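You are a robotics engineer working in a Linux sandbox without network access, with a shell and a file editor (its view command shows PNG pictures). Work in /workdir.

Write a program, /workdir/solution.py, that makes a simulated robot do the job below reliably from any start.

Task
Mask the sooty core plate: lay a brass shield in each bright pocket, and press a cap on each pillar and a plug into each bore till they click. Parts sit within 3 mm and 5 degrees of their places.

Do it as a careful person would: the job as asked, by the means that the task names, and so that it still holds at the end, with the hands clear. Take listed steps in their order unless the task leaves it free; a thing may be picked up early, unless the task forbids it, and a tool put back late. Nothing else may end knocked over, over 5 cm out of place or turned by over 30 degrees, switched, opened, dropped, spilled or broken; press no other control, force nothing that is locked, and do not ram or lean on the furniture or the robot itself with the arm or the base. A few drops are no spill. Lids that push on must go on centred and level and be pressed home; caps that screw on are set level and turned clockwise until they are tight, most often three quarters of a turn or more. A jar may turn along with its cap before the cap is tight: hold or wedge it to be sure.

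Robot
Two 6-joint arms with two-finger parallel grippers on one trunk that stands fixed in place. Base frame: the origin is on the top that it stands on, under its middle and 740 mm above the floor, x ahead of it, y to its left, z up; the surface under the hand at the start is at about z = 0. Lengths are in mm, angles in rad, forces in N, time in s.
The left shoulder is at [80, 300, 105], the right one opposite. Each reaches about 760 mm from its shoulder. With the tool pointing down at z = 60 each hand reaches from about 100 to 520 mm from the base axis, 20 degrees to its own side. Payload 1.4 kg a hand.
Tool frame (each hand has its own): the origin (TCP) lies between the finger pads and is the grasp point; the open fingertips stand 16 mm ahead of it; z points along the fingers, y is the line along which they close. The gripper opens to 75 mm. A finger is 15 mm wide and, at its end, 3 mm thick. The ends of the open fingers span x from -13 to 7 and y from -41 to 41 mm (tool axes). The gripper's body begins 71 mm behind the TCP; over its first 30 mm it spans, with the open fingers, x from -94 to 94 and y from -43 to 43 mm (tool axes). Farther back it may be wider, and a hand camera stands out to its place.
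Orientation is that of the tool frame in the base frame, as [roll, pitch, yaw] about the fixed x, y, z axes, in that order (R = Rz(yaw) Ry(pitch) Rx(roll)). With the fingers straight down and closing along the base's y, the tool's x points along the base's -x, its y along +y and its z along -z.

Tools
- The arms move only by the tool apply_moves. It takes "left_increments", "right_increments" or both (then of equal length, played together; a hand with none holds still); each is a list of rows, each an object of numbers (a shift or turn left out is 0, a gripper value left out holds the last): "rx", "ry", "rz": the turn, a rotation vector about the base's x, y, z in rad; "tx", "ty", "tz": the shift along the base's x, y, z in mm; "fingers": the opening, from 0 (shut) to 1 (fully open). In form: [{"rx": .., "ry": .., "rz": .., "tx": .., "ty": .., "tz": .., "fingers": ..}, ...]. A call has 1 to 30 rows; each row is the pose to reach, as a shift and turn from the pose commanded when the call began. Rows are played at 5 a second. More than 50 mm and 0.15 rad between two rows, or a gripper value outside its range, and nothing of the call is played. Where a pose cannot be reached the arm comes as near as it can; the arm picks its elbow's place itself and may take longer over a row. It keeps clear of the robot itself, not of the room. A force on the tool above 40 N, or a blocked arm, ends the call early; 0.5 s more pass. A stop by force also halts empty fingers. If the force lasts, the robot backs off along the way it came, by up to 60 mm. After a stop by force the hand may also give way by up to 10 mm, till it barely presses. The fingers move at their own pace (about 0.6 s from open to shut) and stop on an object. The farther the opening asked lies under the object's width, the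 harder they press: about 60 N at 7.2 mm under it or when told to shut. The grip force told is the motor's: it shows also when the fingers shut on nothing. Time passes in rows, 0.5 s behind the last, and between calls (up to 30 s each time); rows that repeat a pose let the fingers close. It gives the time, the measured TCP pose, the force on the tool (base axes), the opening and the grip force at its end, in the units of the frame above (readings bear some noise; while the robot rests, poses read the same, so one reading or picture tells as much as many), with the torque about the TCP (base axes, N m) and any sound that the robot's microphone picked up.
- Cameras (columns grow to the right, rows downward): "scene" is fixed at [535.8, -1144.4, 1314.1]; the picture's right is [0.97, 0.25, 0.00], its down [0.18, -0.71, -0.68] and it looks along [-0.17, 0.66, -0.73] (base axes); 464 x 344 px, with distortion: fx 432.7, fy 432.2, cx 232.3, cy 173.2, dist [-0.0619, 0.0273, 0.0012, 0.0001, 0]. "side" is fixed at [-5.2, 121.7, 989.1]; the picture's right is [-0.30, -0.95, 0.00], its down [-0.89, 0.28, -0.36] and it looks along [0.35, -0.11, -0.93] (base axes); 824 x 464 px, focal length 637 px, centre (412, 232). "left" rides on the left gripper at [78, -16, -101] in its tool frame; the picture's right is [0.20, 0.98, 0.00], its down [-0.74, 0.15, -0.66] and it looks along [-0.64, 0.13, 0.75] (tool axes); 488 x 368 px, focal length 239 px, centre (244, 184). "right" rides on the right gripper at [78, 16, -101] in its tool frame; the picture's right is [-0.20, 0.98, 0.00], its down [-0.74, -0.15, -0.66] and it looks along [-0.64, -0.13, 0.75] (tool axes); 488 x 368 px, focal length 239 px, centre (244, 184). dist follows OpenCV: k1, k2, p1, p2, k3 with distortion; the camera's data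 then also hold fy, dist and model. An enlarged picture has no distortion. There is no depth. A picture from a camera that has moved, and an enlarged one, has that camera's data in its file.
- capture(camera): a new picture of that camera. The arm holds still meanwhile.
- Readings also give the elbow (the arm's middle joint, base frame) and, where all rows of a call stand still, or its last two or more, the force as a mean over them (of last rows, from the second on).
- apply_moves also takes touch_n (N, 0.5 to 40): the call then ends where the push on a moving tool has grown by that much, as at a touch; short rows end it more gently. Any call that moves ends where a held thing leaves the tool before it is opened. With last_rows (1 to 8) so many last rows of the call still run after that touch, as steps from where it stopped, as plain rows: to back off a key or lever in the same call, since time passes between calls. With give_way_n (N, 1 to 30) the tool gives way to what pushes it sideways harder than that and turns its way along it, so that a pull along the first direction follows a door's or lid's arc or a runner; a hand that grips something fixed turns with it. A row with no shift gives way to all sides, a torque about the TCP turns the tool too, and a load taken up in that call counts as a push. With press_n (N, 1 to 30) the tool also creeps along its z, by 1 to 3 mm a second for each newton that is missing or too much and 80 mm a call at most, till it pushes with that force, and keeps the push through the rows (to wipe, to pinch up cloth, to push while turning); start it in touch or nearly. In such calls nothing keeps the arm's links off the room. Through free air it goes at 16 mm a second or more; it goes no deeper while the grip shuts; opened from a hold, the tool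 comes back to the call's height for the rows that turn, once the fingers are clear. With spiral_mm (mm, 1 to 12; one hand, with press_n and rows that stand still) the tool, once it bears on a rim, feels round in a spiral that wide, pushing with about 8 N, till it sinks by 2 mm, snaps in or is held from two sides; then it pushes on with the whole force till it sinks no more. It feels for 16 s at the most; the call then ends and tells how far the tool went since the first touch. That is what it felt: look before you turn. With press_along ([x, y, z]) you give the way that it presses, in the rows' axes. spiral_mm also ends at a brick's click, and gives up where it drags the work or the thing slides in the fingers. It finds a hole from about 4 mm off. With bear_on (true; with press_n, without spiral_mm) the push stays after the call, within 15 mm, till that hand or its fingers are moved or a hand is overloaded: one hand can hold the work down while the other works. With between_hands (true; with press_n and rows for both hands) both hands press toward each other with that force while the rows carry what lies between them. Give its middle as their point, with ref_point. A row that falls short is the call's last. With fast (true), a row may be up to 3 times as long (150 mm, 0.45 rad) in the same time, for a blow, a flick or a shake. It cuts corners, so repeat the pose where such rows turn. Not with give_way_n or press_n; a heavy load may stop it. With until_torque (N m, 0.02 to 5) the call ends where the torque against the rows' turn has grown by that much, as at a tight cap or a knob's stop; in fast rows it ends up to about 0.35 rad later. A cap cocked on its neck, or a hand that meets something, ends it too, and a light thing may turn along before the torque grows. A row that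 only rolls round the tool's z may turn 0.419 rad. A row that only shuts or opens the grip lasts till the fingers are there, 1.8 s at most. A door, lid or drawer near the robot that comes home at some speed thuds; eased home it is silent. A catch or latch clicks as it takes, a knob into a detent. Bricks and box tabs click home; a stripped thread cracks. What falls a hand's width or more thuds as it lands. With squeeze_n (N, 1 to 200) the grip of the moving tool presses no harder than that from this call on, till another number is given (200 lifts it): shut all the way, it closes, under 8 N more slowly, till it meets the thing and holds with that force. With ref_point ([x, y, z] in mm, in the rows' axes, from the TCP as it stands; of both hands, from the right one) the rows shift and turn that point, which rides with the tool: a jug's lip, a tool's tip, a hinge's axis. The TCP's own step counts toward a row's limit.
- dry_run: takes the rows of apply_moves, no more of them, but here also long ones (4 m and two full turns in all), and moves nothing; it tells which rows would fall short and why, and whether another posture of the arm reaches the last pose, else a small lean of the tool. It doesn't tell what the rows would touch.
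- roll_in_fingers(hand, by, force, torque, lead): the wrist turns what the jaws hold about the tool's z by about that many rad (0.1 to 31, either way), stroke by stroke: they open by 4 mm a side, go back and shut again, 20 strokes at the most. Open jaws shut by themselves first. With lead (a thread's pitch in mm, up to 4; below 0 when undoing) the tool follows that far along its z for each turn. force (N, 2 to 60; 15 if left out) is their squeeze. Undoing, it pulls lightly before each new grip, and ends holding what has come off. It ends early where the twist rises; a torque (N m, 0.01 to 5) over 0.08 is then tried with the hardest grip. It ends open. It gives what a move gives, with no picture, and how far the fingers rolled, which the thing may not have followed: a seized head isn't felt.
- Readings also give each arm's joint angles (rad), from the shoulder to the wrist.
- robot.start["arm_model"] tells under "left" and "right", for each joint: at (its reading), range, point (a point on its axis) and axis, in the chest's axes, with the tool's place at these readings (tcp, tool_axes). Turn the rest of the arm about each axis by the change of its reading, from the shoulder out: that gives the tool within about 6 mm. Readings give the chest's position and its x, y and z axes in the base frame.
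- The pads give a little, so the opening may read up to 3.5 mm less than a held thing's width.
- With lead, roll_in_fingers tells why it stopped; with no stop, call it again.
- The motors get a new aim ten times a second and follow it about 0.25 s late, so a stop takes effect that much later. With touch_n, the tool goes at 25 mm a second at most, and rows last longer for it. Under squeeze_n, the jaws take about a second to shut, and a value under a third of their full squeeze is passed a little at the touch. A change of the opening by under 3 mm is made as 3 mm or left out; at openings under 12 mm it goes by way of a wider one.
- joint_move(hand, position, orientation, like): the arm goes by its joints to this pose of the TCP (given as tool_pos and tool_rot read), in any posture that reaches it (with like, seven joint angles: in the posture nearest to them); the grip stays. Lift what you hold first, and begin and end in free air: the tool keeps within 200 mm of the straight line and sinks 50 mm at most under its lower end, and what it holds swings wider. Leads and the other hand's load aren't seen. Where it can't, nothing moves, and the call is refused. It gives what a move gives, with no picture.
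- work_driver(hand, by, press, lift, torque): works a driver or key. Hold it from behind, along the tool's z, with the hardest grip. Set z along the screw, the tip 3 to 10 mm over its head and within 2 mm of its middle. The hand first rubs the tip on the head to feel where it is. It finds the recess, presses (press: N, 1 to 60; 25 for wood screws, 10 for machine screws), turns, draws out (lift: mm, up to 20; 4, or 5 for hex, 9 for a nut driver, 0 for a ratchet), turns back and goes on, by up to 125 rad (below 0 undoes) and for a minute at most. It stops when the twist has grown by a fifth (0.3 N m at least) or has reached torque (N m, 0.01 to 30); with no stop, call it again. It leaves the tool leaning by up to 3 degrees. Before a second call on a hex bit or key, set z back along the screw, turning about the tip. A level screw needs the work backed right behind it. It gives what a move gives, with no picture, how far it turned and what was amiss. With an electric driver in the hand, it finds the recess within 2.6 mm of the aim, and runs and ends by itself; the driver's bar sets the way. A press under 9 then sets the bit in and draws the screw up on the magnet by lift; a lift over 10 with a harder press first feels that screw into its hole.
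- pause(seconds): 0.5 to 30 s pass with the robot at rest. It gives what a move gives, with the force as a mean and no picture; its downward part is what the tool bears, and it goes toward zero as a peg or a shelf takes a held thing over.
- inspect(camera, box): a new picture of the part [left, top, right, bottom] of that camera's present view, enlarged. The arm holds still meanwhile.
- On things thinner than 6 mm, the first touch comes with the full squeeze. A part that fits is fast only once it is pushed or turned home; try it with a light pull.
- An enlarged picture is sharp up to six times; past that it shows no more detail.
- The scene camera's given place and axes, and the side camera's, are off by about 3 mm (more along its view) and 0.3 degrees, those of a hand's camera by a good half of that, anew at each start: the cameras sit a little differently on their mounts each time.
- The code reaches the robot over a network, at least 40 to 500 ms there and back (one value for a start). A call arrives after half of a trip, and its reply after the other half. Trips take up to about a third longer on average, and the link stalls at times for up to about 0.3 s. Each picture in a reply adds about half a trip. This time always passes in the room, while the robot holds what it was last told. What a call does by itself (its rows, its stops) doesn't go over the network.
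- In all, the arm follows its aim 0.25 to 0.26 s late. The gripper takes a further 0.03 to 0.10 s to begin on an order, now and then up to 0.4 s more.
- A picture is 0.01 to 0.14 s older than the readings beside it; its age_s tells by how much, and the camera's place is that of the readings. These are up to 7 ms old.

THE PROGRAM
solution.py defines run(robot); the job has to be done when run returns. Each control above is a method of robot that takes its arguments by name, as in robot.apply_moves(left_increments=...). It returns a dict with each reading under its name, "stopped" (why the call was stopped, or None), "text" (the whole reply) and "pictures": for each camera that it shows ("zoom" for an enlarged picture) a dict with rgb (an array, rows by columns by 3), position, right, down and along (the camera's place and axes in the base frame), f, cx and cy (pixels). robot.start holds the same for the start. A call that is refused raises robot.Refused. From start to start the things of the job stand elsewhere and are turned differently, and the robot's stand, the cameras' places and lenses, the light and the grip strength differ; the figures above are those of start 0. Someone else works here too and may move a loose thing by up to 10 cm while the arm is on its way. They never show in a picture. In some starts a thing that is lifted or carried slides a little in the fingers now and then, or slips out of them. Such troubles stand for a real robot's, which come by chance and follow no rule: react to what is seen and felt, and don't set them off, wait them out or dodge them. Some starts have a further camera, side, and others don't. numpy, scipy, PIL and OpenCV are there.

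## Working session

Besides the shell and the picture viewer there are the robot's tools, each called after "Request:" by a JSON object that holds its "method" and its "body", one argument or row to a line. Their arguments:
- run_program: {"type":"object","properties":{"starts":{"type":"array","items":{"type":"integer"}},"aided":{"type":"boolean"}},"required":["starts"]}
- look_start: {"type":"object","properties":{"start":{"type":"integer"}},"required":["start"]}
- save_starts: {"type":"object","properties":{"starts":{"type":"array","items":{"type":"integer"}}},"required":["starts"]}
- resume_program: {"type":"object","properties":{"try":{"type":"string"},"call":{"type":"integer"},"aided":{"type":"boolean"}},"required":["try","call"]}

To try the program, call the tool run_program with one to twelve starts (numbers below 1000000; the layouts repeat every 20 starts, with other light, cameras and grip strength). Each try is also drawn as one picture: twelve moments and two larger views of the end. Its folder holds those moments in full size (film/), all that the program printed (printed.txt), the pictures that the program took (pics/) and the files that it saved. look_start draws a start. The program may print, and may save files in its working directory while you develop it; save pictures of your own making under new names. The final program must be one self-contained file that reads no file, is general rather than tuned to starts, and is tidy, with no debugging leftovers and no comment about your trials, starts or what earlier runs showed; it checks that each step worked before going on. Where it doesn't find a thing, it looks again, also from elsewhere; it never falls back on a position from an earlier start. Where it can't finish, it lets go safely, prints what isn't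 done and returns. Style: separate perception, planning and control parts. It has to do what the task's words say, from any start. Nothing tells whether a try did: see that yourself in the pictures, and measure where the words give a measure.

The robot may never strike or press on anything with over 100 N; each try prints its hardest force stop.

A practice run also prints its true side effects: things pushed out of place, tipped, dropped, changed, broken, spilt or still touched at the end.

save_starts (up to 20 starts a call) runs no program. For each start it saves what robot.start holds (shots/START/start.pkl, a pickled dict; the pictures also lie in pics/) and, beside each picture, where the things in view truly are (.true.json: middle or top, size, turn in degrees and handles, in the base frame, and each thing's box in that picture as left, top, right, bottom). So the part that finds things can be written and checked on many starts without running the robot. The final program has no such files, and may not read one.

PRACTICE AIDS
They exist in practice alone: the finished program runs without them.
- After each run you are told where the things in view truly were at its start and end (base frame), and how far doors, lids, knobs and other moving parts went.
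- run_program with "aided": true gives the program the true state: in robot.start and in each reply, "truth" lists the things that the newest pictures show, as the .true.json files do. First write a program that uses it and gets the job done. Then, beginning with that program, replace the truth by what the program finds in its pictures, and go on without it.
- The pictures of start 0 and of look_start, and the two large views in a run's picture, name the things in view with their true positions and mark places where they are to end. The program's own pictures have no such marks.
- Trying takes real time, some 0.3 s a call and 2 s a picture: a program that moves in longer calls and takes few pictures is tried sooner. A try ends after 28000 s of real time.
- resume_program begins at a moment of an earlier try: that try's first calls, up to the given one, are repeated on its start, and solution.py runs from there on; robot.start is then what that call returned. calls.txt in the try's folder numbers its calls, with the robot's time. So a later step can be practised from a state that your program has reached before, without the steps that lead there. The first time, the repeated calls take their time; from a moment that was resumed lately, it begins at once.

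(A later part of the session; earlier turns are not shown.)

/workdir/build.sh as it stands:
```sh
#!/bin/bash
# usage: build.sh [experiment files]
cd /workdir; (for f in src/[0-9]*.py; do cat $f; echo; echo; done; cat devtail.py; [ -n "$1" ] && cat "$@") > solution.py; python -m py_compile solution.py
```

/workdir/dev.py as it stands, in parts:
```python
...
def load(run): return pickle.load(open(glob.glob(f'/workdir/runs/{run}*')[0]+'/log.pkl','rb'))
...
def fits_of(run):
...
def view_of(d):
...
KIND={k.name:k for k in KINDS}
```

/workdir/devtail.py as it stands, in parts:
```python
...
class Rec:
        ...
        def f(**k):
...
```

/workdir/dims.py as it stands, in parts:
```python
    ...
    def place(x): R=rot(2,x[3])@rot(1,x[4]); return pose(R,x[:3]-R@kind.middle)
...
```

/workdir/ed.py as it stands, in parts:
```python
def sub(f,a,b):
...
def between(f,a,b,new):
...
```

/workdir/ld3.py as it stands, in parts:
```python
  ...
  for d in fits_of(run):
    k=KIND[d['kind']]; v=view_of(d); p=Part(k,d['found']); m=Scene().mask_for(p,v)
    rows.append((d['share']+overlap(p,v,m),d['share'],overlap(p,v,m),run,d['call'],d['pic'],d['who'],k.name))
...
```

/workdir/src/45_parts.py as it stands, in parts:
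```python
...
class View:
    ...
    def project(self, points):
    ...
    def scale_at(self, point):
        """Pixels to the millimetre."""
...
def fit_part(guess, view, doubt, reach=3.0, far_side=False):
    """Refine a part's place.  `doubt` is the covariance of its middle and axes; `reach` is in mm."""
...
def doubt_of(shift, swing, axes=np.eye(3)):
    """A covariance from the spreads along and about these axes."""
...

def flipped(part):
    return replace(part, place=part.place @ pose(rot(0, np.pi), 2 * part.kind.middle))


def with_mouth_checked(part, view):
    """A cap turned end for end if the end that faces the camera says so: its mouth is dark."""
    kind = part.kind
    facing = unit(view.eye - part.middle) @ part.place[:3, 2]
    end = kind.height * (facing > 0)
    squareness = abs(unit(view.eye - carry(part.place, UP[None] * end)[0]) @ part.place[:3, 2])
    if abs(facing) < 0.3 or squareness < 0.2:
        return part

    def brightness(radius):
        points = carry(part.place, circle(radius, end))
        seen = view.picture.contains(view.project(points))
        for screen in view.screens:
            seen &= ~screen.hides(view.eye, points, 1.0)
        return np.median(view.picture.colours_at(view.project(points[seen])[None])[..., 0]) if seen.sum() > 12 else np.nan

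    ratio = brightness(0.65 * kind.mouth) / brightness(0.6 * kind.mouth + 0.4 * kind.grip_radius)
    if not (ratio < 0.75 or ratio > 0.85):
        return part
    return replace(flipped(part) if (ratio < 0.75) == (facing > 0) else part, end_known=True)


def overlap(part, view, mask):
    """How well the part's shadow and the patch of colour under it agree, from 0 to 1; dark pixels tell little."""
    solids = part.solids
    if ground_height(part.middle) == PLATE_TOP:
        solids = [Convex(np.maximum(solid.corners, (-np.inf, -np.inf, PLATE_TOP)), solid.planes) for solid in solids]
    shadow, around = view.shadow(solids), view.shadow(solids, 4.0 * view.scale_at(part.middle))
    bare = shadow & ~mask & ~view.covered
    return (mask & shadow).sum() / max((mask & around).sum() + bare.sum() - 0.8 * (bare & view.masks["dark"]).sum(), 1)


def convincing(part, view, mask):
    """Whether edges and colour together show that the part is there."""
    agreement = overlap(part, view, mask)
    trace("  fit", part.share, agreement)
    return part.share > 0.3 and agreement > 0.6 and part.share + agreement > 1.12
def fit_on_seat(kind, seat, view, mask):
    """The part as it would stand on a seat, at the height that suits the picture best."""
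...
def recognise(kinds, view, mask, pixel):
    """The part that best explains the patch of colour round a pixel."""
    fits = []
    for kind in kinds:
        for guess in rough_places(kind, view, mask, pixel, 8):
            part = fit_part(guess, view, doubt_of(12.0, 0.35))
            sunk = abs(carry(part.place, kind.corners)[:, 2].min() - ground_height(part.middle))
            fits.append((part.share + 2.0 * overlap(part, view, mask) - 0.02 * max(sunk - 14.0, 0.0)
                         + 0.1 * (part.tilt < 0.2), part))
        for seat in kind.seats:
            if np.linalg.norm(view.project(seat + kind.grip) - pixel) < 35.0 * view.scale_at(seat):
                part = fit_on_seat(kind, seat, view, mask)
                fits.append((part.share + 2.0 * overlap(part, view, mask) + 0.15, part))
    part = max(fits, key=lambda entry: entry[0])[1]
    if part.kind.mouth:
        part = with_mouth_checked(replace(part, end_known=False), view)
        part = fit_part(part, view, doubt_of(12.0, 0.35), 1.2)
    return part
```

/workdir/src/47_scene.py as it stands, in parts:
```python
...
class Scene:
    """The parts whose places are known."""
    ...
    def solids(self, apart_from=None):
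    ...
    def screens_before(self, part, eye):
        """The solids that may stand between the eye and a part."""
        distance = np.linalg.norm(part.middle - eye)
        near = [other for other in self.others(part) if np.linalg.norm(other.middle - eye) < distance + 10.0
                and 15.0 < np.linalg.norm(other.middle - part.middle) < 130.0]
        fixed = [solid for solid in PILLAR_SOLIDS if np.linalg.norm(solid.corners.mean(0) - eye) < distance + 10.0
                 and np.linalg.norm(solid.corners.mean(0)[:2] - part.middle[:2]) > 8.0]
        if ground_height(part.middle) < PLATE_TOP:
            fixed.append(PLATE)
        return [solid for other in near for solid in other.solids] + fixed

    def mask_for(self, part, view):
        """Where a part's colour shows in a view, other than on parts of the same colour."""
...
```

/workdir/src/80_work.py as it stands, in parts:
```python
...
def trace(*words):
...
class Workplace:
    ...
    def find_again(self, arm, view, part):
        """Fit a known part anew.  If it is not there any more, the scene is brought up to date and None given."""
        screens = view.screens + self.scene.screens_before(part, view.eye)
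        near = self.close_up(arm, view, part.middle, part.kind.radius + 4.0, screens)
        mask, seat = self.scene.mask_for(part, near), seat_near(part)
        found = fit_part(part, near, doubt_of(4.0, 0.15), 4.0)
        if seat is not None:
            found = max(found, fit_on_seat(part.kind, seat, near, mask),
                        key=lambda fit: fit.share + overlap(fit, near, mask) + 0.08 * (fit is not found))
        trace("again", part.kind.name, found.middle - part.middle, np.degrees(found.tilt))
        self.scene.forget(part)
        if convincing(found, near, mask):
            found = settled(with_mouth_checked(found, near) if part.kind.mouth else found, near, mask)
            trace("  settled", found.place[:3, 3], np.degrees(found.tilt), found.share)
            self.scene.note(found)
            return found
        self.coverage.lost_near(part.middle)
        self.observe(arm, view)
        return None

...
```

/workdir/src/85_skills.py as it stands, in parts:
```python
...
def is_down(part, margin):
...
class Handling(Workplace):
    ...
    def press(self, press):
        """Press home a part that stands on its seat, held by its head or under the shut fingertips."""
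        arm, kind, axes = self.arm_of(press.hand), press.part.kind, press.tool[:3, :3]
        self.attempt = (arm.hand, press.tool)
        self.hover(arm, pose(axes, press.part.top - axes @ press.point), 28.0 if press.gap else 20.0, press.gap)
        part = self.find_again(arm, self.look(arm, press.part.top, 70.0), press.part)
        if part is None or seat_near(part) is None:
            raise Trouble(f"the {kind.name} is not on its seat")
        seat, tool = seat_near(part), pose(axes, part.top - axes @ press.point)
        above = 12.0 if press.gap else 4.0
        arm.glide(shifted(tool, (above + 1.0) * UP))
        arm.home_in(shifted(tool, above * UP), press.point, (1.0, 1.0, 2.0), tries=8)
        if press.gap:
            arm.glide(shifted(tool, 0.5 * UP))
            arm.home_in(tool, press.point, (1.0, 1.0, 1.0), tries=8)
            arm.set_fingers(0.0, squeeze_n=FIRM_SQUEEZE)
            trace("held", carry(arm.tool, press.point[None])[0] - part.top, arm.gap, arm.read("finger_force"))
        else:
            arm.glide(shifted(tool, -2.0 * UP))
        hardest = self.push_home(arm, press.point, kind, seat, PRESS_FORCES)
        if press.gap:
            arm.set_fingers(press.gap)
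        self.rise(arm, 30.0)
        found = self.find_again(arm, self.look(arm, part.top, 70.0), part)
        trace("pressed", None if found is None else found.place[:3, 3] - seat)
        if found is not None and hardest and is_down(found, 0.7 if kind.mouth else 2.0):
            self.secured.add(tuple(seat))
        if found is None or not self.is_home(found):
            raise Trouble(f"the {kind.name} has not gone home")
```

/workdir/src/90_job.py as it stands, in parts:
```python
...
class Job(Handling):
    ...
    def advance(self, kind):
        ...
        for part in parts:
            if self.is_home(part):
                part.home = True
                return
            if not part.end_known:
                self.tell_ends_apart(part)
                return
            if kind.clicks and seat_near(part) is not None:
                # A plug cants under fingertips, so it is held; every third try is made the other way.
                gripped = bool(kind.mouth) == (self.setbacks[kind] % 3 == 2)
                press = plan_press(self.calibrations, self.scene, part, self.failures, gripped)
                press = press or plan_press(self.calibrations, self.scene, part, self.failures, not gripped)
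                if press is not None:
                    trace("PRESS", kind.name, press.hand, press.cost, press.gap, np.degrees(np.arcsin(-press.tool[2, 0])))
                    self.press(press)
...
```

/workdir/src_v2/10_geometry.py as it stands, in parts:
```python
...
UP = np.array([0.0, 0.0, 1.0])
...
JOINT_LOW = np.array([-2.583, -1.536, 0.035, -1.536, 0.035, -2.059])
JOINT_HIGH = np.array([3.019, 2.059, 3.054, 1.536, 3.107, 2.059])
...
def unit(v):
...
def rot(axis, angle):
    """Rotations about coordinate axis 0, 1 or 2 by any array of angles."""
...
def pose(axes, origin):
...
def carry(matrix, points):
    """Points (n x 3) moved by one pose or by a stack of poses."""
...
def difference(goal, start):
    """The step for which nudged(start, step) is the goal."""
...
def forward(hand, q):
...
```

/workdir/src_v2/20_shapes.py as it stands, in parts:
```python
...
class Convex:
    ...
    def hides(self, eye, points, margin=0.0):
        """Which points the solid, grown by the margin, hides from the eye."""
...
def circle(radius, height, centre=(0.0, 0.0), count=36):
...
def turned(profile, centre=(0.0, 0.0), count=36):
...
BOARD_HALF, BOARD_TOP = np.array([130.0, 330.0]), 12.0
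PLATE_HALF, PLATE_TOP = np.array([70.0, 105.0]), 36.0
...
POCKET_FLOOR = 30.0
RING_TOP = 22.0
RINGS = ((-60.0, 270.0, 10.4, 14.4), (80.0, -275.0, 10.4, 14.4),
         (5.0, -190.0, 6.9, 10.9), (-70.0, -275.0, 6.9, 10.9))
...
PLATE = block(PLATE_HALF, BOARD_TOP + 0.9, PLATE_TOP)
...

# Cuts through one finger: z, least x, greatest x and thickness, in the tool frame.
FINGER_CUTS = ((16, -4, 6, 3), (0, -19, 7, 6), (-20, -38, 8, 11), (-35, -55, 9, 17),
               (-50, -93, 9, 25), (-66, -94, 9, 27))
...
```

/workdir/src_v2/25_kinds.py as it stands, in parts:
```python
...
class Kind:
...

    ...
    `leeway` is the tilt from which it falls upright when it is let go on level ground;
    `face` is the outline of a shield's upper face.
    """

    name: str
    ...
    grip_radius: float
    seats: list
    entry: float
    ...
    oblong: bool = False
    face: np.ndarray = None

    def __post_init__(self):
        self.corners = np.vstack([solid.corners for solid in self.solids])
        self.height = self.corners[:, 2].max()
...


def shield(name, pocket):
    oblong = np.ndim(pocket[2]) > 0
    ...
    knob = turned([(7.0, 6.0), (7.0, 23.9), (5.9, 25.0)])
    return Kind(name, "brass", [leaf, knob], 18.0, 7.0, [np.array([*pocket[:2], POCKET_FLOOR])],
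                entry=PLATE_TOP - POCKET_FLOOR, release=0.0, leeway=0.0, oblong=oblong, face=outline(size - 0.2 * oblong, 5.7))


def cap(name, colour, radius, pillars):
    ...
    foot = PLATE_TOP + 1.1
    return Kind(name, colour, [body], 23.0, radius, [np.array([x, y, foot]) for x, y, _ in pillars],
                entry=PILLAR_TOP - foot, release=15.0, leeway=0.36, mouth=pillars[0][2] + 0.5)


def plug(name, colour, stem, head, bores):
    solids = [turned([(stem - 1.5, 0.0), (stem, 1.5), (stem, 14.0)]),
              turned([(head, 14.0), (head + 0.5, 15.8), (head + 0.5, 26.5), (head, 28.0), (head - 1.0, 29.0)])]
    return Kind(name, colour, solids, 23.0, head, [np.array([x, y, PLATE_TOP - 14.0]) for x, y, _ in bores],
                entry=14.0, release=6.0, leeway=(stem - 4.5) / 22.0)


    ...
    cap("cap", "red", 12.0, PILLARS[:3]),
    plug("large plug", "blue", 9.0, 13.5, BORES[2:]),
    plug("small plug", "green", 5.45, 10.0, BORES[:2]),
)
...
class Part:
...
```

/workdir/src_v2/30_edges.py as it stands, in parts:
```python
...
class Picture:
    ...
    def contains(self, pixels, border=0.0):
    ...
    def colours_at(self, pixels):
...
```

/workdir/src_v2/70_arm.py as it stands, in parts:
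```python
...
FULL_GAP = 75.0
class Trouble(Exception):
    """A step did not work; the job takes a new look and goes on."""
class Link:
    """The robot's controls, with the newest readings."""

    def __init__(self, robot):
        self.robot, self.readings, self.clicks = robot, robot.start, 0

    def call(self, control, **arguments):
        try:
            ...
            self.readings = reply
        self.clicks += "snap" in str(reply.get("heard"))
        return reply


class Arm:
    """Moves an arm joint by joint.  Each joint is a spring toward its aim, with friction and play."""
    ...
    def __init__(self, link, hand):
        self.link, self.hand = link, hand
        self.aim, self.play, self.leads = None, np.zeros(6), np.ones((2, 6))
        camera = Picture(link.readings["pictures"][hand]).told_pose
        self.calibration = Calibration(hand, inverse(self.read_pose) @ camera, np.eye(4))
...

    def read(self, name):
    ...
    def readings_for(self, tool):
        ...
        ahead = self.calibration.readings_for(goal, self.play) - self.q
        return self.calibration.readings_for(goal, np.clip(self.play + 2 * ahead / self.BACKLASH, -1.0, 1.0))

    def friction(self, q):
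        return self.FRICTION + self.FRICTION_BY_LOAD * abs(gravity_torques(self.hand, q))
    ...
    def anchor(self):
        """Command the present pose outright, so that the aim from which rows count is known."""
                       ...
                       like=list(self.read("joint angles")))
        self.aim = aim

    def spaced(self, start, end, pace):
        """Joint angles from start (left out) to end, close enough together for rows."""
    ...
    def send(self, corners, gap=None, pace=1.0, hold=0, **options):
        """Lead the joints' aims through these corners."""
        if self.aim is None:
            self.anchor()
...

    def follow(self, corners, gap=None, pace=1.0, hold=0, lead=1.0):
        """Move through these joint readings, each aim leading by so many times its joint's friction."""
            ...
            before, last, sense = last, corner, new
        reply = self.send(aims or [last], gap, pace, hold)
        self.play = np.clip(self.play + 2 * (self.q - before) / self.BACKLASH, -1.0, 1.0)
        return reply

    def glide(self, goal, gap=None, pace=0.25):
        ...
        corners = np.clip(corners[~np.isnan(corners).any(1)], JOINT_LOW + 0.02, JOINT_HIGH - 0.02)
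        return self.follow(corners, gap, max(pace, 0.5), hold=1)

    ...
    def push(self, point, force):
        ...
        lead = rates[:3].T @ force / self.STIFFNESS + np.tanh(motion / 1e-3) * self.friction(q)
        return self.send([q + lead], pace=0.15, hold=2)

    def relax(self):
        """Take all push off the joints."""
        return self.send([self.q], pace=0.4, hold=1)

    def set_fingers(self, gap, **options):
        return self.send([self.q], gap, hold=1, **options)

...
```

```bash
cd /workdir; python - <<'E'
from dev import *
L=load('013_start4')
print([(i,len(r.get('truth') or [])) for i,(n,k,r) in enumerate(L) if i>528 and (n!='apply_moves' or i>540)])
E
cat > e1.py <<'E'
from ed import *
# both arms lose their aim at a stop
sub('70_arm.py','''        self.robot, self.readings, self.clicks = robot, robot.start, 0
''','''        self.robot, self.readings, self.clicks = robot, robot.start, 0
        self.aims = {}
''')
sub('70_arm.py','''    """The robot's controls, with the newest readings."""''','''    """The robot's controls, with the newest readings and the joints' aims, as far as these are known."""''')
sub('70_arm.py','''        self.clicks += "snap" in str(reply.get("heard"))
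''','''        self.clicks += "snap" in str(reply.get("heard"))
        if reply.get("stopped"):
            self.aims.clear()
            raise Trouble(f"{control} {reply['stopped']}")
''')
sub('70_arm.py','''        self.aim, self.play, self.leads = None, np.zeros(6), np.ones((2, 6))
''','''        self.play, self.leads = np.zeros(6), np.ones((2, 6))
''')
sub('70_arm.py','''        self.aim = aim

''','''        self.link.aims[self.hand] = aim

''')
between('70_arm.py','        if self.aim is None:','    def follow(','''        known = self.link.aims
        if self.hand not in known:
            self.anchor()
        corners = [known[self.hand], *np.clip(corners, JOINT_LOW + 0.005, JOINT_HIGH - 0.005)]
        aims = np.vstack([self.spaced(a, b, pace) for a, b in zip(corners, corners[1:])] + corners[-1:] * hold)
        fingers = {} if gap is None else {"fingers": float(np.clip(gap / FULL_GAP, 0.0, 1.0))}
        for first in range(0, len(aims), 30):
            start, batch = forward(self.hand, known[self.hand]), aims[first:first + 30]
            rows = [dict(zip(("tx", "ty", "tz", "rx", "ry", "rz"), difference(aim, start).tolist()), **fingers)
                    for aim in forward(self.hand, batch)]
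            self.link.call("apply_moves", **{f"{self.hand}_increments": rows}, **options)
            known[self.hand] = batch[-1]

''')
sub('70_arm.py','''        reply = self.send(aims or [last], gap, pace, hold)
''','''        self.send(aims or [last], gap, pace, hold)
''')
sub('70_arm.py',''' / self.BACKLASH, -1.0, 1.0)
        return reply
''',''' / self.BACKLASH, -1.0, 1.0)
''')
for a in ('self.follow(corners, gap, max','self.send([q + lead]','self.send([self.q], pace','self.send([self.q], gap'): sub('70_arm.py','return '+a,a)
# ends of plugs
between('45_parts.py','def flipped(','def overlap(','''def flipped(part):
    """The part turned end for end about the middle of its thickest piece."""
    heights = part.kind.solids[-1].corners[:, 2]
    return replace(part, place=part.place @ pose(rot(0, np.pi), (heights.min() + heights.max()) * UP))


def end_in_view(part, view, spots):
    """Whether the top of a cap or of a plug's head faces the camera, and the pixels of spots (x, y) on the end that does.

    Spots that do not show well are not numbers.
    """
    heights = part.kind.solids[-1].corners[:, 2]
    ends = carry(part.place, np.outer((heights.min(), heights.max()), UP))
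    facing = unit(view.eye - ends.mean(0)) @ part.place[:3, 2]
    points = ends[int(facing > 0)] + spots[:, :2] @ part.place[:3, :2].T
    pixels = view.project(points)
    seen = view.picture.contains(pixels) & (abs(facing) > 0.3)
    for screen in view.screens:
        seen &= ~screen.hides(view.eye, points, 1.0)
    return facing > 0, np.where(seen[:, None], pixels, np.nan)


def with_mouth_checked(part, view):
    """A cap turned end for end if the end that faces the camera says so: its mouth is dark."""
    kind, lights = part.kind, []
    for radius in (0.65 * kind.mouth, 0.6 * kind.mouth + 0.4 * kind.grip_radius):
        top_shows, pixels = end_in_view(part, view, circle(radius, 0.0))
        pixels = pixels[~np.isnan(pixels[:, 0])]
        if len(pixels) < 12:
            return part
        lights.append(np.median(view.picture.colours_at(pixels[None])[..., 0]) + 1.0)
    ratio = lights[0] / lights[1]
    if 0.75 < ratio < 0.85:
        return part
    return replace(flipped(part) if (ratio < 0.8) == top_shows else part, end_known=True)


def right_end_shows(plug, view):
    """From -1 to 1: how well the end that faces the camera suits a plug.  Its top is plain, its stem is not."""
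    spots = np.vstack([circle(radius, 0.0, count=int(80 * radius)) for radius in np.arange(0.1, 0.75, 0.06)])[:, :2]
    top_shows, pixels = end_in_view(plug, view, plug.kind.grip_radius * spots)
    seen = ~np.isnan(pixels[:, 0])
    if seen.mean() < 0.6:
        return 0.0
    light = cv2.GaussianBlur(view.picture.rgb.max(2), (0, 0), 0.3 * view.scale_at(plug.middle))
    pixels, (x, y) = pixels[None, seen].astype(np.float32), spots[seen].T
    light = np.log(cv2.remap(light, pixels[..., 0], pixels[..., 1], cv2.INTER_LINEAR)[0] + 6.0)
    shading = np.column_stack([np.ones_like(x), x, y, x * x, x * y, y * y])
    pattern = light - shading @ np.linalg.lstsq(shading, light, rcond=None)[0]
    return np.clip(np.log(np.ptp(np.percentile(pattern, (8, 92))) / 0.22) / 0.6, -1.0, 1.0) * (-1.0 if top_shows else 1.0)


def with_ends_checked(part, view, mask):
    """The part, turned end for end if that suits the picture better."""
    if part.kind.mouth:
        return with_mouth_checked(part, view)
    if not part.kind.clicks:
        return part
    other = fit_part(flipped(part), view, doubt_of(4.0, 0.15), 2.5)
    return max((part, other), key=lambda fit: fit.share + overlap(fit, view, mask)
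               + 0.14 * right_end_shows(fit, view) + 0.06 * (fit is part))


''')
between('45_parts.py','        for seat in kind.seats:\n            if np.linalg',None,'''        for seat in kind.seats + kind.holders:
            if np.linalg.norm(view.project(seat + kind.grip) - pixel) < 35.0 * view.scale_at(seat):
                part = fit_on_seat(kind, seat, view, mask)
                fits.append((part.share + 2.0 * overlap(part, view, mask) + 0.15, part))
    part = max(fits, key=lambda entry: entry[0])[1]
    checked = with_ends_checked(replace(part, end_known=not part.kind.mouth), view, mask)
    return fit_part(checked, view, doubt_of(12.0, 0.35), 1.2) if part.kind.mouth else checked
''')
sub('80_work.py','with_mouth_checked(found, near) if part.kind.mouth else found','with_ends_checked(found, near, mask)')
sub('25_kinds.py','''    face: np.ndarray = None

''','''    face: np.ndarray = None
    holders: tuple = ()

''')
sub('25_kinds.py','''    `face` is the outline of a shield's upper face.''','''    `face` is the outline of a shield's upper face; `holders` are the rings in which plugs are kept.''')
sub('25_kinds.py','seats: list','seats: tuple')
sub('25_kinds.py','[np.array([*pocket[:2], POCKET_FLOOR])],','(np.array([*pocket[:2], POCKET_FLOOR]),),')
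sub('25_kinds.py','[np.array([x, y, foot]) for x, y, _ in pillars],','spots_at(pillars, foot),')
sub('25_kinds.py','[np.array([x, y, PLATE_TOP - 14.0]) for x, y, _ in bores],','spots_at(bores, PLATE_TOP - 14.0),')
sub('25_kinds.py','leeway=(stem - 4.5) / 22.0)','leeway=(stem - 4.5) / 22.0, holders=spots_at(rings, BOARD_TOP))')
sub('25_kinds.py','head, bores):','head, bores, rings):')
sub('25_kinds.py','BORES[2:])','BORES[2:], RINGS[:2])')
sub('25_kinds.py','BORES[:2])','BORES[:2], RINGS[2:])')
sub('25_kinds.py','''def shield(''','''def spots_at(features, height):
    return tuple(np.array([x, y, height]) for x, y, *_ in features)


def shield(''')
sub('25_kinds.py','(np.array([*pocket[:2], POCKET_FLOOR]),),','spots_at([pocket], POCKET_FLOOR),')
sub('20_shapes.py','''
# Cuts through''','''RING_SOLIDS = [turned([(r, BOARD_TOP), (r, RING_TOP)], (x, y), 12) for x, y, _, r in RINGS]

# Cuts through''')
sub('47_scene.py','''            fixed.append(PLATE)
''','''            fixed += [PLATE] + [ring for ring in RING_SOLIDS if np.linalg.norm(ring.corners.mean(0) - part.middle) < 50.0]
''')
# pressing
sub('90_job.py','''                # A plug cants under fingertips, so it is held; every third try is made the other way.
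                gripped = bool(kind.mouth) == (self.setbacks[kind] % 3 == 2)
''','''                # What has not slid down its seat cants under fingertips, so it is held; some tries go the other way.
                gripped = is_down(part, 4.0) == (self.setbacks[kind] % 3 == 2)
''')
sub('85_skills.py','''        if found is not None and hardest and is_down(found, 0.7 if kind.mouth else 2.0):
''','''        if found is not None and hardest and found.share > 0.6 and is_down(found, 0.7 if kind.mouth else 1.5):
''')
E
python e1.py && ./build.sh && cat > pl2.py <<'E'
from dev import *
for run in sorted(glob.glob('runs/01[23]_*')):
  run=os.path.basename(run)
  for d in fits_of(run):
    if 'shield' in d['kind'] or d['share']<.4: continue
    v=view_of(d); p=Part(KIND[d['kind']],d['found']); m=Scene().mask_for(p,v)
    q=with_ends_checked(p,v,m)
    if q.place[:3,2]@p.place[:3,2]<0 : print('flip',run,d['call'],d['pic'],d['who'],d['kind'])
    if 'plug' in d['kind']:
        p.share=d['share']; o=fit_part(flipped(p),v,doubt_of(4.0,0.15),2.5)
        a=[np.array([f.share,overlap(f,v,m),right_end_shows(f,v)]) for f in (p,o)]
        g=(a[0]-a[1])@(1,1,.14)+.06
        if g<.15: print(run,d['call'],d['pic'],d['who'],d['kind'],'%.2f'%g,*a)
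E
sed -i "s/d\['found'\]); m=/d['found'],d['share']); m=/" pl2.py; python pl2.py
```

```text
[(529, 15), (532, 12), (533, 12), (534, 12), (541, 12), (542, 12), (543, 12), (544, 12), (545, 12), (546, 12), (547, 12), (548, 12), (549, 12), (550, 0), (551, 0), (552, 0), (553, 0), (554, 0), (555, 0), (556, 0), (557, 0)]
012_start1 760 312 find_again small plug 0.00 [0.789 0.976 0.   ] [0.848 0.975 0.   ]
012_start1 769 316 find_again small plug 0.10 [0.482 0.984 0.341] [ 0.547  0.981 -0.357]
012_start1 785 319 find_again small plug 0.12 [0.532 0.975 0.474] [ 0.61   0.973 -0.472]
012_start3 611 237 find_again large plug 0.04 [0.411 0.724 0.307] [ 0.531  0.724 -0.384]
012_start3 950 320 find_again small plug 0.07 [0.654 0.984 0.   ] [0.647 0.984 0.   ]
flip 013_start4 456 196 find_again small plug
013_start4 456 196 find_again small plug -0.29 [ 0.515  0.972 -1.   ] [0.581 0.973 1.   ]
flip 013_start4 471 198 see_load small plug
013_start4 471 198 see_load small plug -0.42 [ 0.444  0.954 -1.   ] [0.634 0.961 1.   ]
flip 013_start4 474 200 see_load small plug
013_start4 474 200 see_load small plug -0.29 [ 0.553  0.962 -1.   ] [0.606 0.977 1.   ]
flip 013_start4 481 202 find_again small plug
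013_start4 481 202 find_again small plug -0.26 [ 0.534  0.875 -1.   ] [0.568 0.886 1.   ]
flip 013_start4 486 204 find_again small plug
013_start4 486 204 find_again small plug -0.37 [ 0.624  0.902 -1.   ] [0.738 0.936 1.   ]
flip 013_start4 493 206 see_load small plug
013_start4 493 206 see_load small plug -0.22 [ 0.582  0.97  -0.64 ] [0.662 0.984 0.649]
flip 013_start4 498 209 see_load small plug
013_start4 498 209 see_load small plug -0.48 [ 0.406  0.877 -1.   ] [0.651 0.894 1.   ]
flip 013_start4 509 214 find_again small plug
013_start4 509 214 find_again small plug -0.59 [ 0.513  0.885 -1.   ] [0.825 0.947 1.   ]
flip 013_start4 512 216 find_again small plug
013_start4 512 216 find_again small plug -0.38 [ 0.609  0.903 -1.   ] [0.698 0.969 1.   ]
flip 013_start4 528 220 find_again small plug
013_start4 528 220 find_again small plug -0.41 [ 0.502  0.908 -1.   ] [0.633 0.967 1.   ]
flip 013_start4 534 224 find_again small plug
013_start4 534 224 find_again small plug -0.33 [ 0.577  0.896 -1.   ] [0.611 0.974 1.   ]
flip 013_start4 554 227 find_again small plug
013_start4 554 227 find_again small plug -0.38 [ 0.566  0.902 -1.   ] [0.655 0.976 1.   ]
flip 013_start6 157 78 find_again cap
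```

```bash
cd /workdir; sed -i 's/0.06 \* (fit is part))/0.1 * (fit is part))/' src/45_parts.py; ./build.sh; cat > ok.py <<'E'
"""Per try: clicks heard, troubles, and the last true state seen (aided runs)."""
import sys,glob,pickle,re
for run in sorted(glob.glob(f'runs/{sys.argv[1]}*')):
    T=open(run+'/trace.txt').read()
    print(run[5:],'snaps',T.count('heard: snap'),'transfers',T.count('TRANSFER'),'presses',T.count('PRESS'),'blocked',T.count('blocked'),'searches',T.count('search'),'nograsp',T.count('at grasp False'),'hidden',T.count('load hidden'))
    for l in T.split('\n'):
        if 'TROUBLE' in l or 'Error' in l: print('    ',re.sub(r' +',' ',l.replace('TROUBLE ',''))[:110])
E
```

```text
(no output)
```

Request:
{"method": "run_program", "body": {
  "starts": [4,8,10,11,13,17,18],
  "aided": true
}}

```text
start 4: the program ran to its end; ended at 686 s after 567 calls; force stops 0; side effects: none; picture: runs/014_start4/film.png
truly, at the start (base frame, mm): oblong shield middle [264.0, -259.0, 25.0], turned 96.0 degrees; round shield middle [158.0, 25.0, 25.0], turned -138.0 degrees; pillar cap middle [381.0, 242.0, 24.0], turned -19.0 degrees; pillar cap middle [383.0, -120.0, 24.0], turned 154.0 degrees; pillar cap middle [280.0, 199.0, 24.0], turned -77.0 degrees; wide pillar cap middle [225.0, 140.0, 29.0], turned -43.0 degrees; large bore plug middle [327.0, -249.0, 27.0], turned 164.0 degrees; large bore plug middle [264.0, 257.0, 27.0], turned 33.0 degrees; small bore plug middle [315.0, -164.0, 22.0], turned -101.0 degrees; small bore plug middle [202.0, -295.0, 27.0], turned -90.0 degrees; blue t-shirt middle [243.0, -521.0, 46.0], its own corners (two of the hem, then the upper outer ends) [[286.0, -423.0, 2.0], [267.0, -455.0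, 2.0], [203.0, -424.0, 31.0], [217.0, -425.0, 4.0]], the middle of its top edge [222.0, -580.0, 79.0], 12% lying open; sooty core plate middle [272.0, -20.0, 39.0], turned -90.0 degrees; blue kit board middle [272.0, -20.0, 11.0], turned -90.0 degrees
truly, at the end (base frame, mm): oblong shield middle [272.0, 8.0, 42.0], turned -90.0 degrees; round shield middle [272.0, -47.0, 42.0], turned -106.0 degrees; pillar cap middle [320.0, 60.0, 54.0], turned 64.0 degrees; pillar cap middle [224.0, -100.0, 54.0], turned -61.0 degrees; pillar cap middle [224.0, 60.0, 54.0], turned 80.0 degrees; wide pillar cap middle [320.0, -100.0, 54.0], turned 112.0 degrees; large bore plug middle [272.0, -100.0, 37.0], turned -101.0 degrees; large bore plug middle [272.0, 60.0, 37.0], turned -33.0 degrees; small bore plug middle [222.0, -20.0, 37.0], turned -119.0 degrees; small bore plug middle [322.0, -20.0, 37.0], turned -1.0 degrees; blue t-shirt middle [243.0, -521.0, 46.0], its own corners (two of the hem, then the upper outer ends) [[286.0, -423.0, 2.0], [267.0, -455.0, 2.0], [203.0, -424.0, 31.0], [217.0, -425.0, 4.0]], the middle of its top edge [222.0, -580.0, 79.0], 12% lying open; folded blue t-shirt middle [281.0, -799.0, 29.0], turned -89.0 degrees; folded blue t-shirt middle [298.0, -794.0, 9.0], turned -91.0 degrees
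All ten parts are seated.
cpu 48

start 8: the program ran to its end; ended at 768 s after 553 calls; force stops 0; side effects: none; picture: runs/014_start8/film.png
truly, at the start (base frame, mm): oblong shield middle [262.0, -300.0, 25.0], turned 107.0 degrees; round shield middle [378.0, 285.0, 25.0], turned 162.0 degrees; pillar cap middle [490.0, 286.0, 24.0], turned -137.0 degrees; pillar cap middle [404.0, 118.0, 24.0], turned 170.0 degrees; pillar cap middle [449.0, 270.0, 24.0], turned 179.0 degrees; wide pillar cap middle [544.0, 159.0, 15.0], turned 97.0 degrees; large bore plug middle [468.0, -267.0, 27.0], turned -80.0 degrees; large bore plug middle [280.0, 241.0, 27.0], turned 28.0 degrees; small bore plug middle [531.0, -121.0, 10.0], turned -2.0 degrees; small bore plug middle [376.0, -296.0, 22.0], turned -57.0 degrees; blue t-shirt middle [343.0, -521.0, 46.0], its own corners (two of the hem, then the upper outer ends) [[386.0, -423.0, 2.0], [367.0, -455.0, 2.0], [303.0, -424.0, 31.0], [317.0, -425.0, 4.0]], the middle of its top edge [322.0, -580.0, 79.0], 12% lying open; sooty core plate middle [372.0, -20.0, 39.0], turned -90.0 degrees; blue kit board middle [372.0, -20.0, 11.0], turned -90.0 degrees
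truly, at the end (base frame, mm): oblong shield middle [372.0, 8.0, 42.0], turned -90.0 degrees; round shield middle [371.0, -48.0, 42.0], turned -36.0 degrees; pillar cap middle [420.0, 60.0, 54.0], turned 66.0 degrees; pillar cap middle [324.0, 60.0, 54.0], turned 52.0 degrees; pillar cap middle [324.0, -100.0, 54.0], turned 3.0 degrees; wide pillar cap middle [420.0, -100.0, 54.0], turned -177.0 degrees; large bore plug middle [372.0, -100.0, 37.0], turned -146.0 degrees; large bore plug middle [372.0, 60.0, 37.0], turned 26.0 degrees; small bore plug middle [322.0, -20.0, 37.0], turned -3.0 degrees; small bore plug middle [422.0, -20.0, 37.0], turned -131.0 degrees; blue t-shirt middle [343.0, -521.0, 46.0], its own corners (two of the hem, then the upper outer ends) [[386.0, -423.0, 2.0], [367.0, -455.0, 2.0], [303.0, -424.0, 31.0], [317.0, -425.0, 4.0]], the middle of its top edge [322.0, -580.0, 79.0], 12% lying open; folded blue t-shirt middle [381.0, -799.0, 29.0], turned -89.0 degrees; folded blue t-shirt middle [398.0, -794.0, 9.0], turned -91.0 degrees
All ten parts are seated.
cpu 52

start 10: the program ran to its end; ended at 904 s after 536 calls; force stops 0; side effects: none; picture: runs/014_start10/film.png
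truly, at the start (base frame, mm): oblong shield middle [296.0, -183.0, 25.0], turned -54.0 degrees; round shield middle [470.0, 265.0, 25.0], turned -172.0 degrees; pillar cap middle [378.0, 266.0, 24.0], turned 111.0 degrees; pillar cap middle [419.0, -181.0, 24.0], turned 19.0 degrees; pillar cap middle [269.0, 163.0, 24.0], turned -85.0 degrees; wide pillar cap middle [538.0, 81.0, 15.0], turned 95.0 degrees; large bore plug middle [402.0, -266.0, 27.0], turned 112.0 degrees; large bore plug middle [284.0, 265.0, 27.0], turned 115.0 degrees; small bore plug middle [481.0, -20.0, 22.0], turned -4.0 degrees; small bore plug middle [357.0, -286.0, 22.0], turned -153.0 degrees; blue t-shirt middle [343.0, -521.0, 46.0], its own corners (two of the hem, then the upper outer ends) [[386.0, -423.0, 2.0], [367.0, -455.0, 2.0], [303.0, -424.0, 31.0], [317.0, -425.0, 4.0]], the middle of its top edge [322.0, -580.0, 79.0], 12% lying open; sooty core plate middle [372.0, -20.0, 39.0], turned -90.0 degrees; blue kit board middle [372.0, -20.0, 11.0], turned -90.0 degrees
truly, at the end (base frame, mm): oblong shield middle [372.0, 8.0, 42.0], turned -89.0 degrees; round shield middle [371.0, -48.0, 42.0], turned 149.0 degrees; pillar cap middle [324.0, 60.0, 54.0], turned -167.0 degrees; pillar cap middle [324.0, -100.0, 54.0], turned 163.0 degrees; pillar cap middle [420.0, 60.0, 54.0], turned 61.0 degrees; wide pillar cap middle [420.0, -100.0, 54.0], turned 166.0 degrees; large bore plug middle [372.0, -100.0, 37.0], turned 115.0 degrees; large bore plug middle [372.0, 60.0, 37.0], turned 144.0 degrees; small bore plug middle [322.0, -20.0, 37.0], turned -177.0 degrees; small bore plug middle [422.0, -20.0, 37.0], turned -177.0 degrees; blue t-shirt middle [343.0, -521.0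, 46.0], its own corners (two of the hem, then the upper outer ends) [[386.0, -423.0, 2.0], [367.0, -455.0, 2.0], [303.0, -424.0, 31.0], [317.0, -425.0, 4.0]], the middle of its top edge [322.0, -580.0, 79.0], 12% lying open; folded blue t-shirt middle [381.0, -799.0, 29.0], turned -89.0 degrees; folded blue t-shirt middle [398.0, -794.0, 9.0], turned -91.0 degrees
All ten parts are seated.
cpu 51

start 11: the program ran to its end; ended at 1285 s after 984 calls; force stops 0; side effects: none; picture: runs/014_start11/film.png
truly, at the start (base frame, mm): oblong shield middle [232.0, -183.0, 25.0], turned 113.0 degrees; round shield middle [207.0, 67.0, 25.0], turned 63.0 degrees; pillar cap middle [379.0, 204.0, 24.0], turned 13.0 degrees; pillar cap middle [351.0, 127.0, 24.0], turned -24.0 degrees; pillar cap middle [279.0, 279.0, 24.0], turned -151.0 degrees; wide pillar cap middle [478.0, 16.0, 15.0], turned -91.0 degrees; large bore plug middle [423.0, -249.0, 27.0], turned -73.0 degrees; large bore plug middle [369.0, 261.0, 27.0], turned 120.0 degrees; small bore plug middle [312.0, 111.0, 22.0], turned -145.0 degrees; small bore plug middle [297.0, -285.0, 22.0], turned 61.0 degrees; blue t-shirt middle [293.0, -521.0, 46.0], its own corners (two of the hem, then the upper outer ends) [[336.0, -423.0, 2.0], [317.0, -455.0, 2.0], [253.0, -424.0, 31.0], [267.0, -425.0, 4.0]], the middle of its top edge [272.0, -580.0, 79.0], 12% lying open; sooty core plate middle [322.0, -20.0, 39.0], turned -90.0 degrees; blue kit board middle [322.0, -20.0, 11.0], turned -90.0 degrees
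truly, at the end (base frame, mm): oblong shield middle [322.0, 8.0, 42.0], turned -89.0 degrees; round shield middle [322.0, -48.0, 42.0], turned -67.0 degrees; pillar cap middle [370.0, 60.0, 54.0], turned 64.0 degrees; pillar cap middle [274.0, 60.0, 54.0], turned 83.0 degrees; pillar cap middle [274.0, -100.0, 54.0], turned -81.0 degrees; wide pillar cap middle [370.0, -100.0, 54.0], turned 26.0 degrees; large bore plug middle [322.0, -100.0, 37.0], turned -98.0 degrees; large bore plug middle [322.0, 60.0, 37.0], turned -125.0 degrees; small bore plug middle [272.0, -20.0, 37.0], turned 118.0 degrees; small bore plug middle [372.0, -20.0, 37.0], turned 170.0 degrees; blue t-shirt middle [293.0, -521.0, 46.0], its own corners (two of the hem, then the upper outer ends) [[336.0, -423.0, 2.0], [317.0, -455.0, 2.0], [253.0, -424.0, 31.0], [267.0, -425.0, 4.0]], the middle of its top edge [272.0, -580.0, 79.0], 12% lying open; folded blue t-shirt middle [331.0, -799.0, 29.0], turned -89.0 degrees; folded blue t-shirt middle [348.0, -794.0, 9.0], turned -91.0 degrees
All ten parts are seated.
cpu 94

start 13: the program ran to its end; ended at 730 s after 553 calls; force stops 0; side effects: none; picture: runs/014_start13/film.png
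truly, at the start (base frame, mm): oblong shield middle [264.0, -194.0, 25.0], turned -87.0 degrees; round shield middle [274.0, 136.0, 25.0], turned 37.0 degrees; pillar cap middle [447.0, 164.0, 24.0], turned 154.0 degrees; pillar cap middle [487.0, -108.0, 24.0], turned 90.0 degrees; pillar cap middle [361.0, 221.0, 24.0], turned -137.0 degrees; wide pillar cap middle [539.0, -28.0, 15.0], turned 86.0 degrees; large bore plug middle [409.0, -323.0, 27.0], turned -18.0 degrees; large bore plug middle [339.0, 156.0, 27.0], turned -147.0 degrees; small bore plug middle [456.0, -282.0, 22.0], turned -16.0 degrees; small bore plug middle [303.0, -261.0, 22.0], turned -110.0 degrees; sooty core plate middle [372.0, -70.0, 39.0], turned -90.0 degrees; blue kit board middle [372.0, -70.0, 11.0], turned -90.0 degrees; blue t-shirt middle [343.0, -571.0, 46.0], its own corners (two of the hem, then the upper outer ends) [[386.0, -473.0, 2.0], [367.0, -505.0, 2.0], [303.0, -474.0, 31.0], [317.0, -475.0, 4.0]], the middle of its top edge [322.0, -630.0, 79.0], 12% lying open
truly, at the end (base frame, mm): oblong shield middle [372.0, -42.0, 42.0], turned -90.0 degrees; round shield middle [372.0, -99.0, 42.0], turned -170.0 degrees; pillar cap middle [420.0, 10.0, 54.0], turned 29.0 degrees; pillar cap middle [324.0, -150.0, 54.0], turned 166.0 degrees; pillar cap middle [324.0, 10.0, 54.0], turned 66.0 degrees; wide pillar cap middle [420.0, -150.0, 54.0], turned -101.0 degrees; large bore plug middle [372.0, -150.0, 37.0], turned 35.0 degrees; large bore plug middle [372.0, 10.0, 37.0], turned -144.0 degrees; small bore plug middle [322.0, -70.0, 37.0], turned 178.0 degrees; small bore plug middle [422.0, -70.0, 37.0], turned 150.0 degrees; blue t-shirt middle [343.0, -571.0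, 46.0], its own corners (two of the hem, then the upper outer ends) [[386.0, -473.0, 2.0], [367.0, -505.0, 2.0], [303.0, -474.0, 31.0], [317.0, -475.0, 4.0]], the middle of its top edge [322.0, -630.0, 79.0], 12% lying open; folded blue t-shirt middle [381.0, -849.0, 29.0], turned -89.0 degrees; folded blue t-shirt middle [398.0, -844.0, 9.0], turned -91.0 degrees; sooty core plate middle [372.0, -70.0, 39.0], turned -90.0 degrees
All ten parts are seated.
cpu 52

start 17: the program ran to its end; ended at 792 s after 540 calls; force stops 0; side effects: none; picture: runs/014_start17/film.png
truly, at the start (base frame, mm): oblong shield middle [339.0, -324.0, 25.0], turned -72.0 degrees; round shield middle [436.0, 276.0, 25.0], turned 11.0 degrees; pillar cap middle [224.0, 195.0, 24.0], turned -84.0 degrees; pillar cap middle [468.0, -105.0, 17.0], turned 22.0 degrees; pillar cap middle [432.0, 186.0, 24.0], turned -48.0 degrees; wide pillar cap middle [358.0, 158.0, 29.0], turned -76.0 degrees; large bore plug middle [215.0, -137.0, 27.0], turned -103.0 degrees; large bore plug middle [332.0, 253.0, 27.0], turned 156.0 degrees; small bore plug middle [447.0, 48.0, 22.0], turned 122.0 degrees; small bore plug middle [225.0, -277.0, 22.0], turned -42.0 degrees; blue t-shirt middle [293.0, -521.0, 46.0], its own corners (two of the hem, then the upper outer ends) [[336.0, -423.0, 2.0], [317.0, -455.0, 2.0], [253.0, -424.0, 31.0], [267.0, -425.0, 4.0]], the middle of its top edge [272.0, -580.0, 79.0], 12% lying open; sooty core plate middle [322.0, -20.0, 39.0], turned -90.0 degrees; blue kit board middle [322.0, -20.0, 11.0], turned -90.0 degrees
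truly, at the end (base frame, mm): oblong shield middle [322.0, 8.0, 42.0], turned -90.0 degrees; round shield middle [322.0, -48.0, 42.0], turned 149.0 degrees; pillar cap middle [274.0, 60.0, 54.0], turned 115.0 degrees; pillar cap middle [274.0, -100.0, 54.0], turned -113.0 degrees; pillar cap middle [370.0, 60.0, 54.0], turned -21.0 degrees; wide pillar cap middle [370.0, -100.0, 54.0], turned -145.0 degrees; large bore plug middle [322.0, -100.0, 37.0], turned 109.0 degrees; large bore plug middle [322.0, 60.0, 37.0], turned 130.0 degrees; small bore plug middle [372.0, -20.0, 37.0], turned 147.0 degrees; small bore plug middle [272.0, -20.0, 37.0], turned -160.0 degrees; blue t-shirt middle [293.0, -521.0, 46.0], its own corners (two of the hem, then the upper outer ends) [[336.0, -423.0, 2.0], [317.0, -455.0, 2.0], [253.0, -424.0, 31.0], [267.0, -425.0, 4.0]], the middle of its top edge [272.0, -580.0, 79.0], 12% lying open; folded blue t-shirt middle [331.0, -799.0, 29.0], turned -89.0 degrees; folded blue t-shirt middle [348.0, -794.0, 9.0], turned -91.0 degrees
All ten parts are seated.
cpu 51

start 18: the program ran to its end; ended at 888 s after 571 calls; force stops 0; side effects: none; picture: runs/014_start18/film.png
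truly, at the start (base frame, mm): oblong shield middle [295.0, -407.0, 25.0], turned -115.0 degrees; round shield middle [209.0, 46.0, 25.0], turned -32.0 degrees; pillar cap middle [309.0, 99.0, 24.0], turned 160.0 degrees; pillar cap middle [479.0, -25.0, 17.0], turned 24.0 degrees; pillar cap middle [344.0, 166.0, 24.0], turned -174.0 degrees; wide pillar cap middle [484.0, -214.0, 15.0], turned 89.0 degrees; large bore plug middle [221.0, -316.0, 27.0], turned -86.0 degrees; large bore plug middle [426.0, 151.0, 27.0], turned -90.0 degrees; small bore plug middle [431.0, -273.0, 22.0], turned 11.0 degrees; small bore plug middle [370.0, -355.0, 22.0], turned 75.0 degrees; sooty core plate middle [322.0, -120.0, 39.0], turned -90.0 degrees; blue kit board middle [322.0, -120.0, 11.0], turned -90.0 degrees; blue t-shirt middle [293.0, -621.0, 46.0], its own corners (two of the hem, then the upper outer ends) [[336.0, -523.0, 2.0], [317.0, -555.0, 2.0], [253.0, -524.0, 31.0], [267.0, -525.0, 4.0]], the middle of its top edge [272.0, -680.0, 79.0], 12% lying open
truly, at the end (base frame, mm): oblong shield middle [322.0, -92.0, 42.0], turned 91.0 degrees; round shield middle [322.0, -148.0, 42.0], turned 11.0 degrees; pillar cap middle [274.0, -40.0, 54.0], turned 46.0 degrees; pillar cap middle [370.0, -40.0, 54.0], turned -42.0 degrees; pillar cap middle [274.0, -200.0, 54.0], turned 146.0 degrees; wide pillar cap middle [370.0, -200.0, 54.0], turned 153.0 degrees; large bore plug middle [322.0, -200.0, 37.0], turned 173.0 degrees; large bore plug middle [322.0, -40.0, 37.0], turned -87.0 degrees; small bore plug middle [272.0, -120.0, 37.0], turned 147.0 degrees; small bore plug middle [372.0, -120.0, 37.0], turned -169.0 degrees; blue t-shirt middle [293.0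, -621.0, 46.0], its own corners (two of the hem, then the upper outer ends) [[336.0, -523.0, 2.0], [317.0, -555.0, 2.0], [253.0, -524.0, 31.0], [267.0, -525.0, 4.0]], the middle of its top edge [272.0, -680.0, 79.0], 12% lying open; sooty core plate middle [322.0, -120.0, 39.0], turned -90.0 degrees; blue kit board middle [322.0, -120.0, 11.0], turned -90.0 degrees
All ten parts are seated.
cpu 60
```

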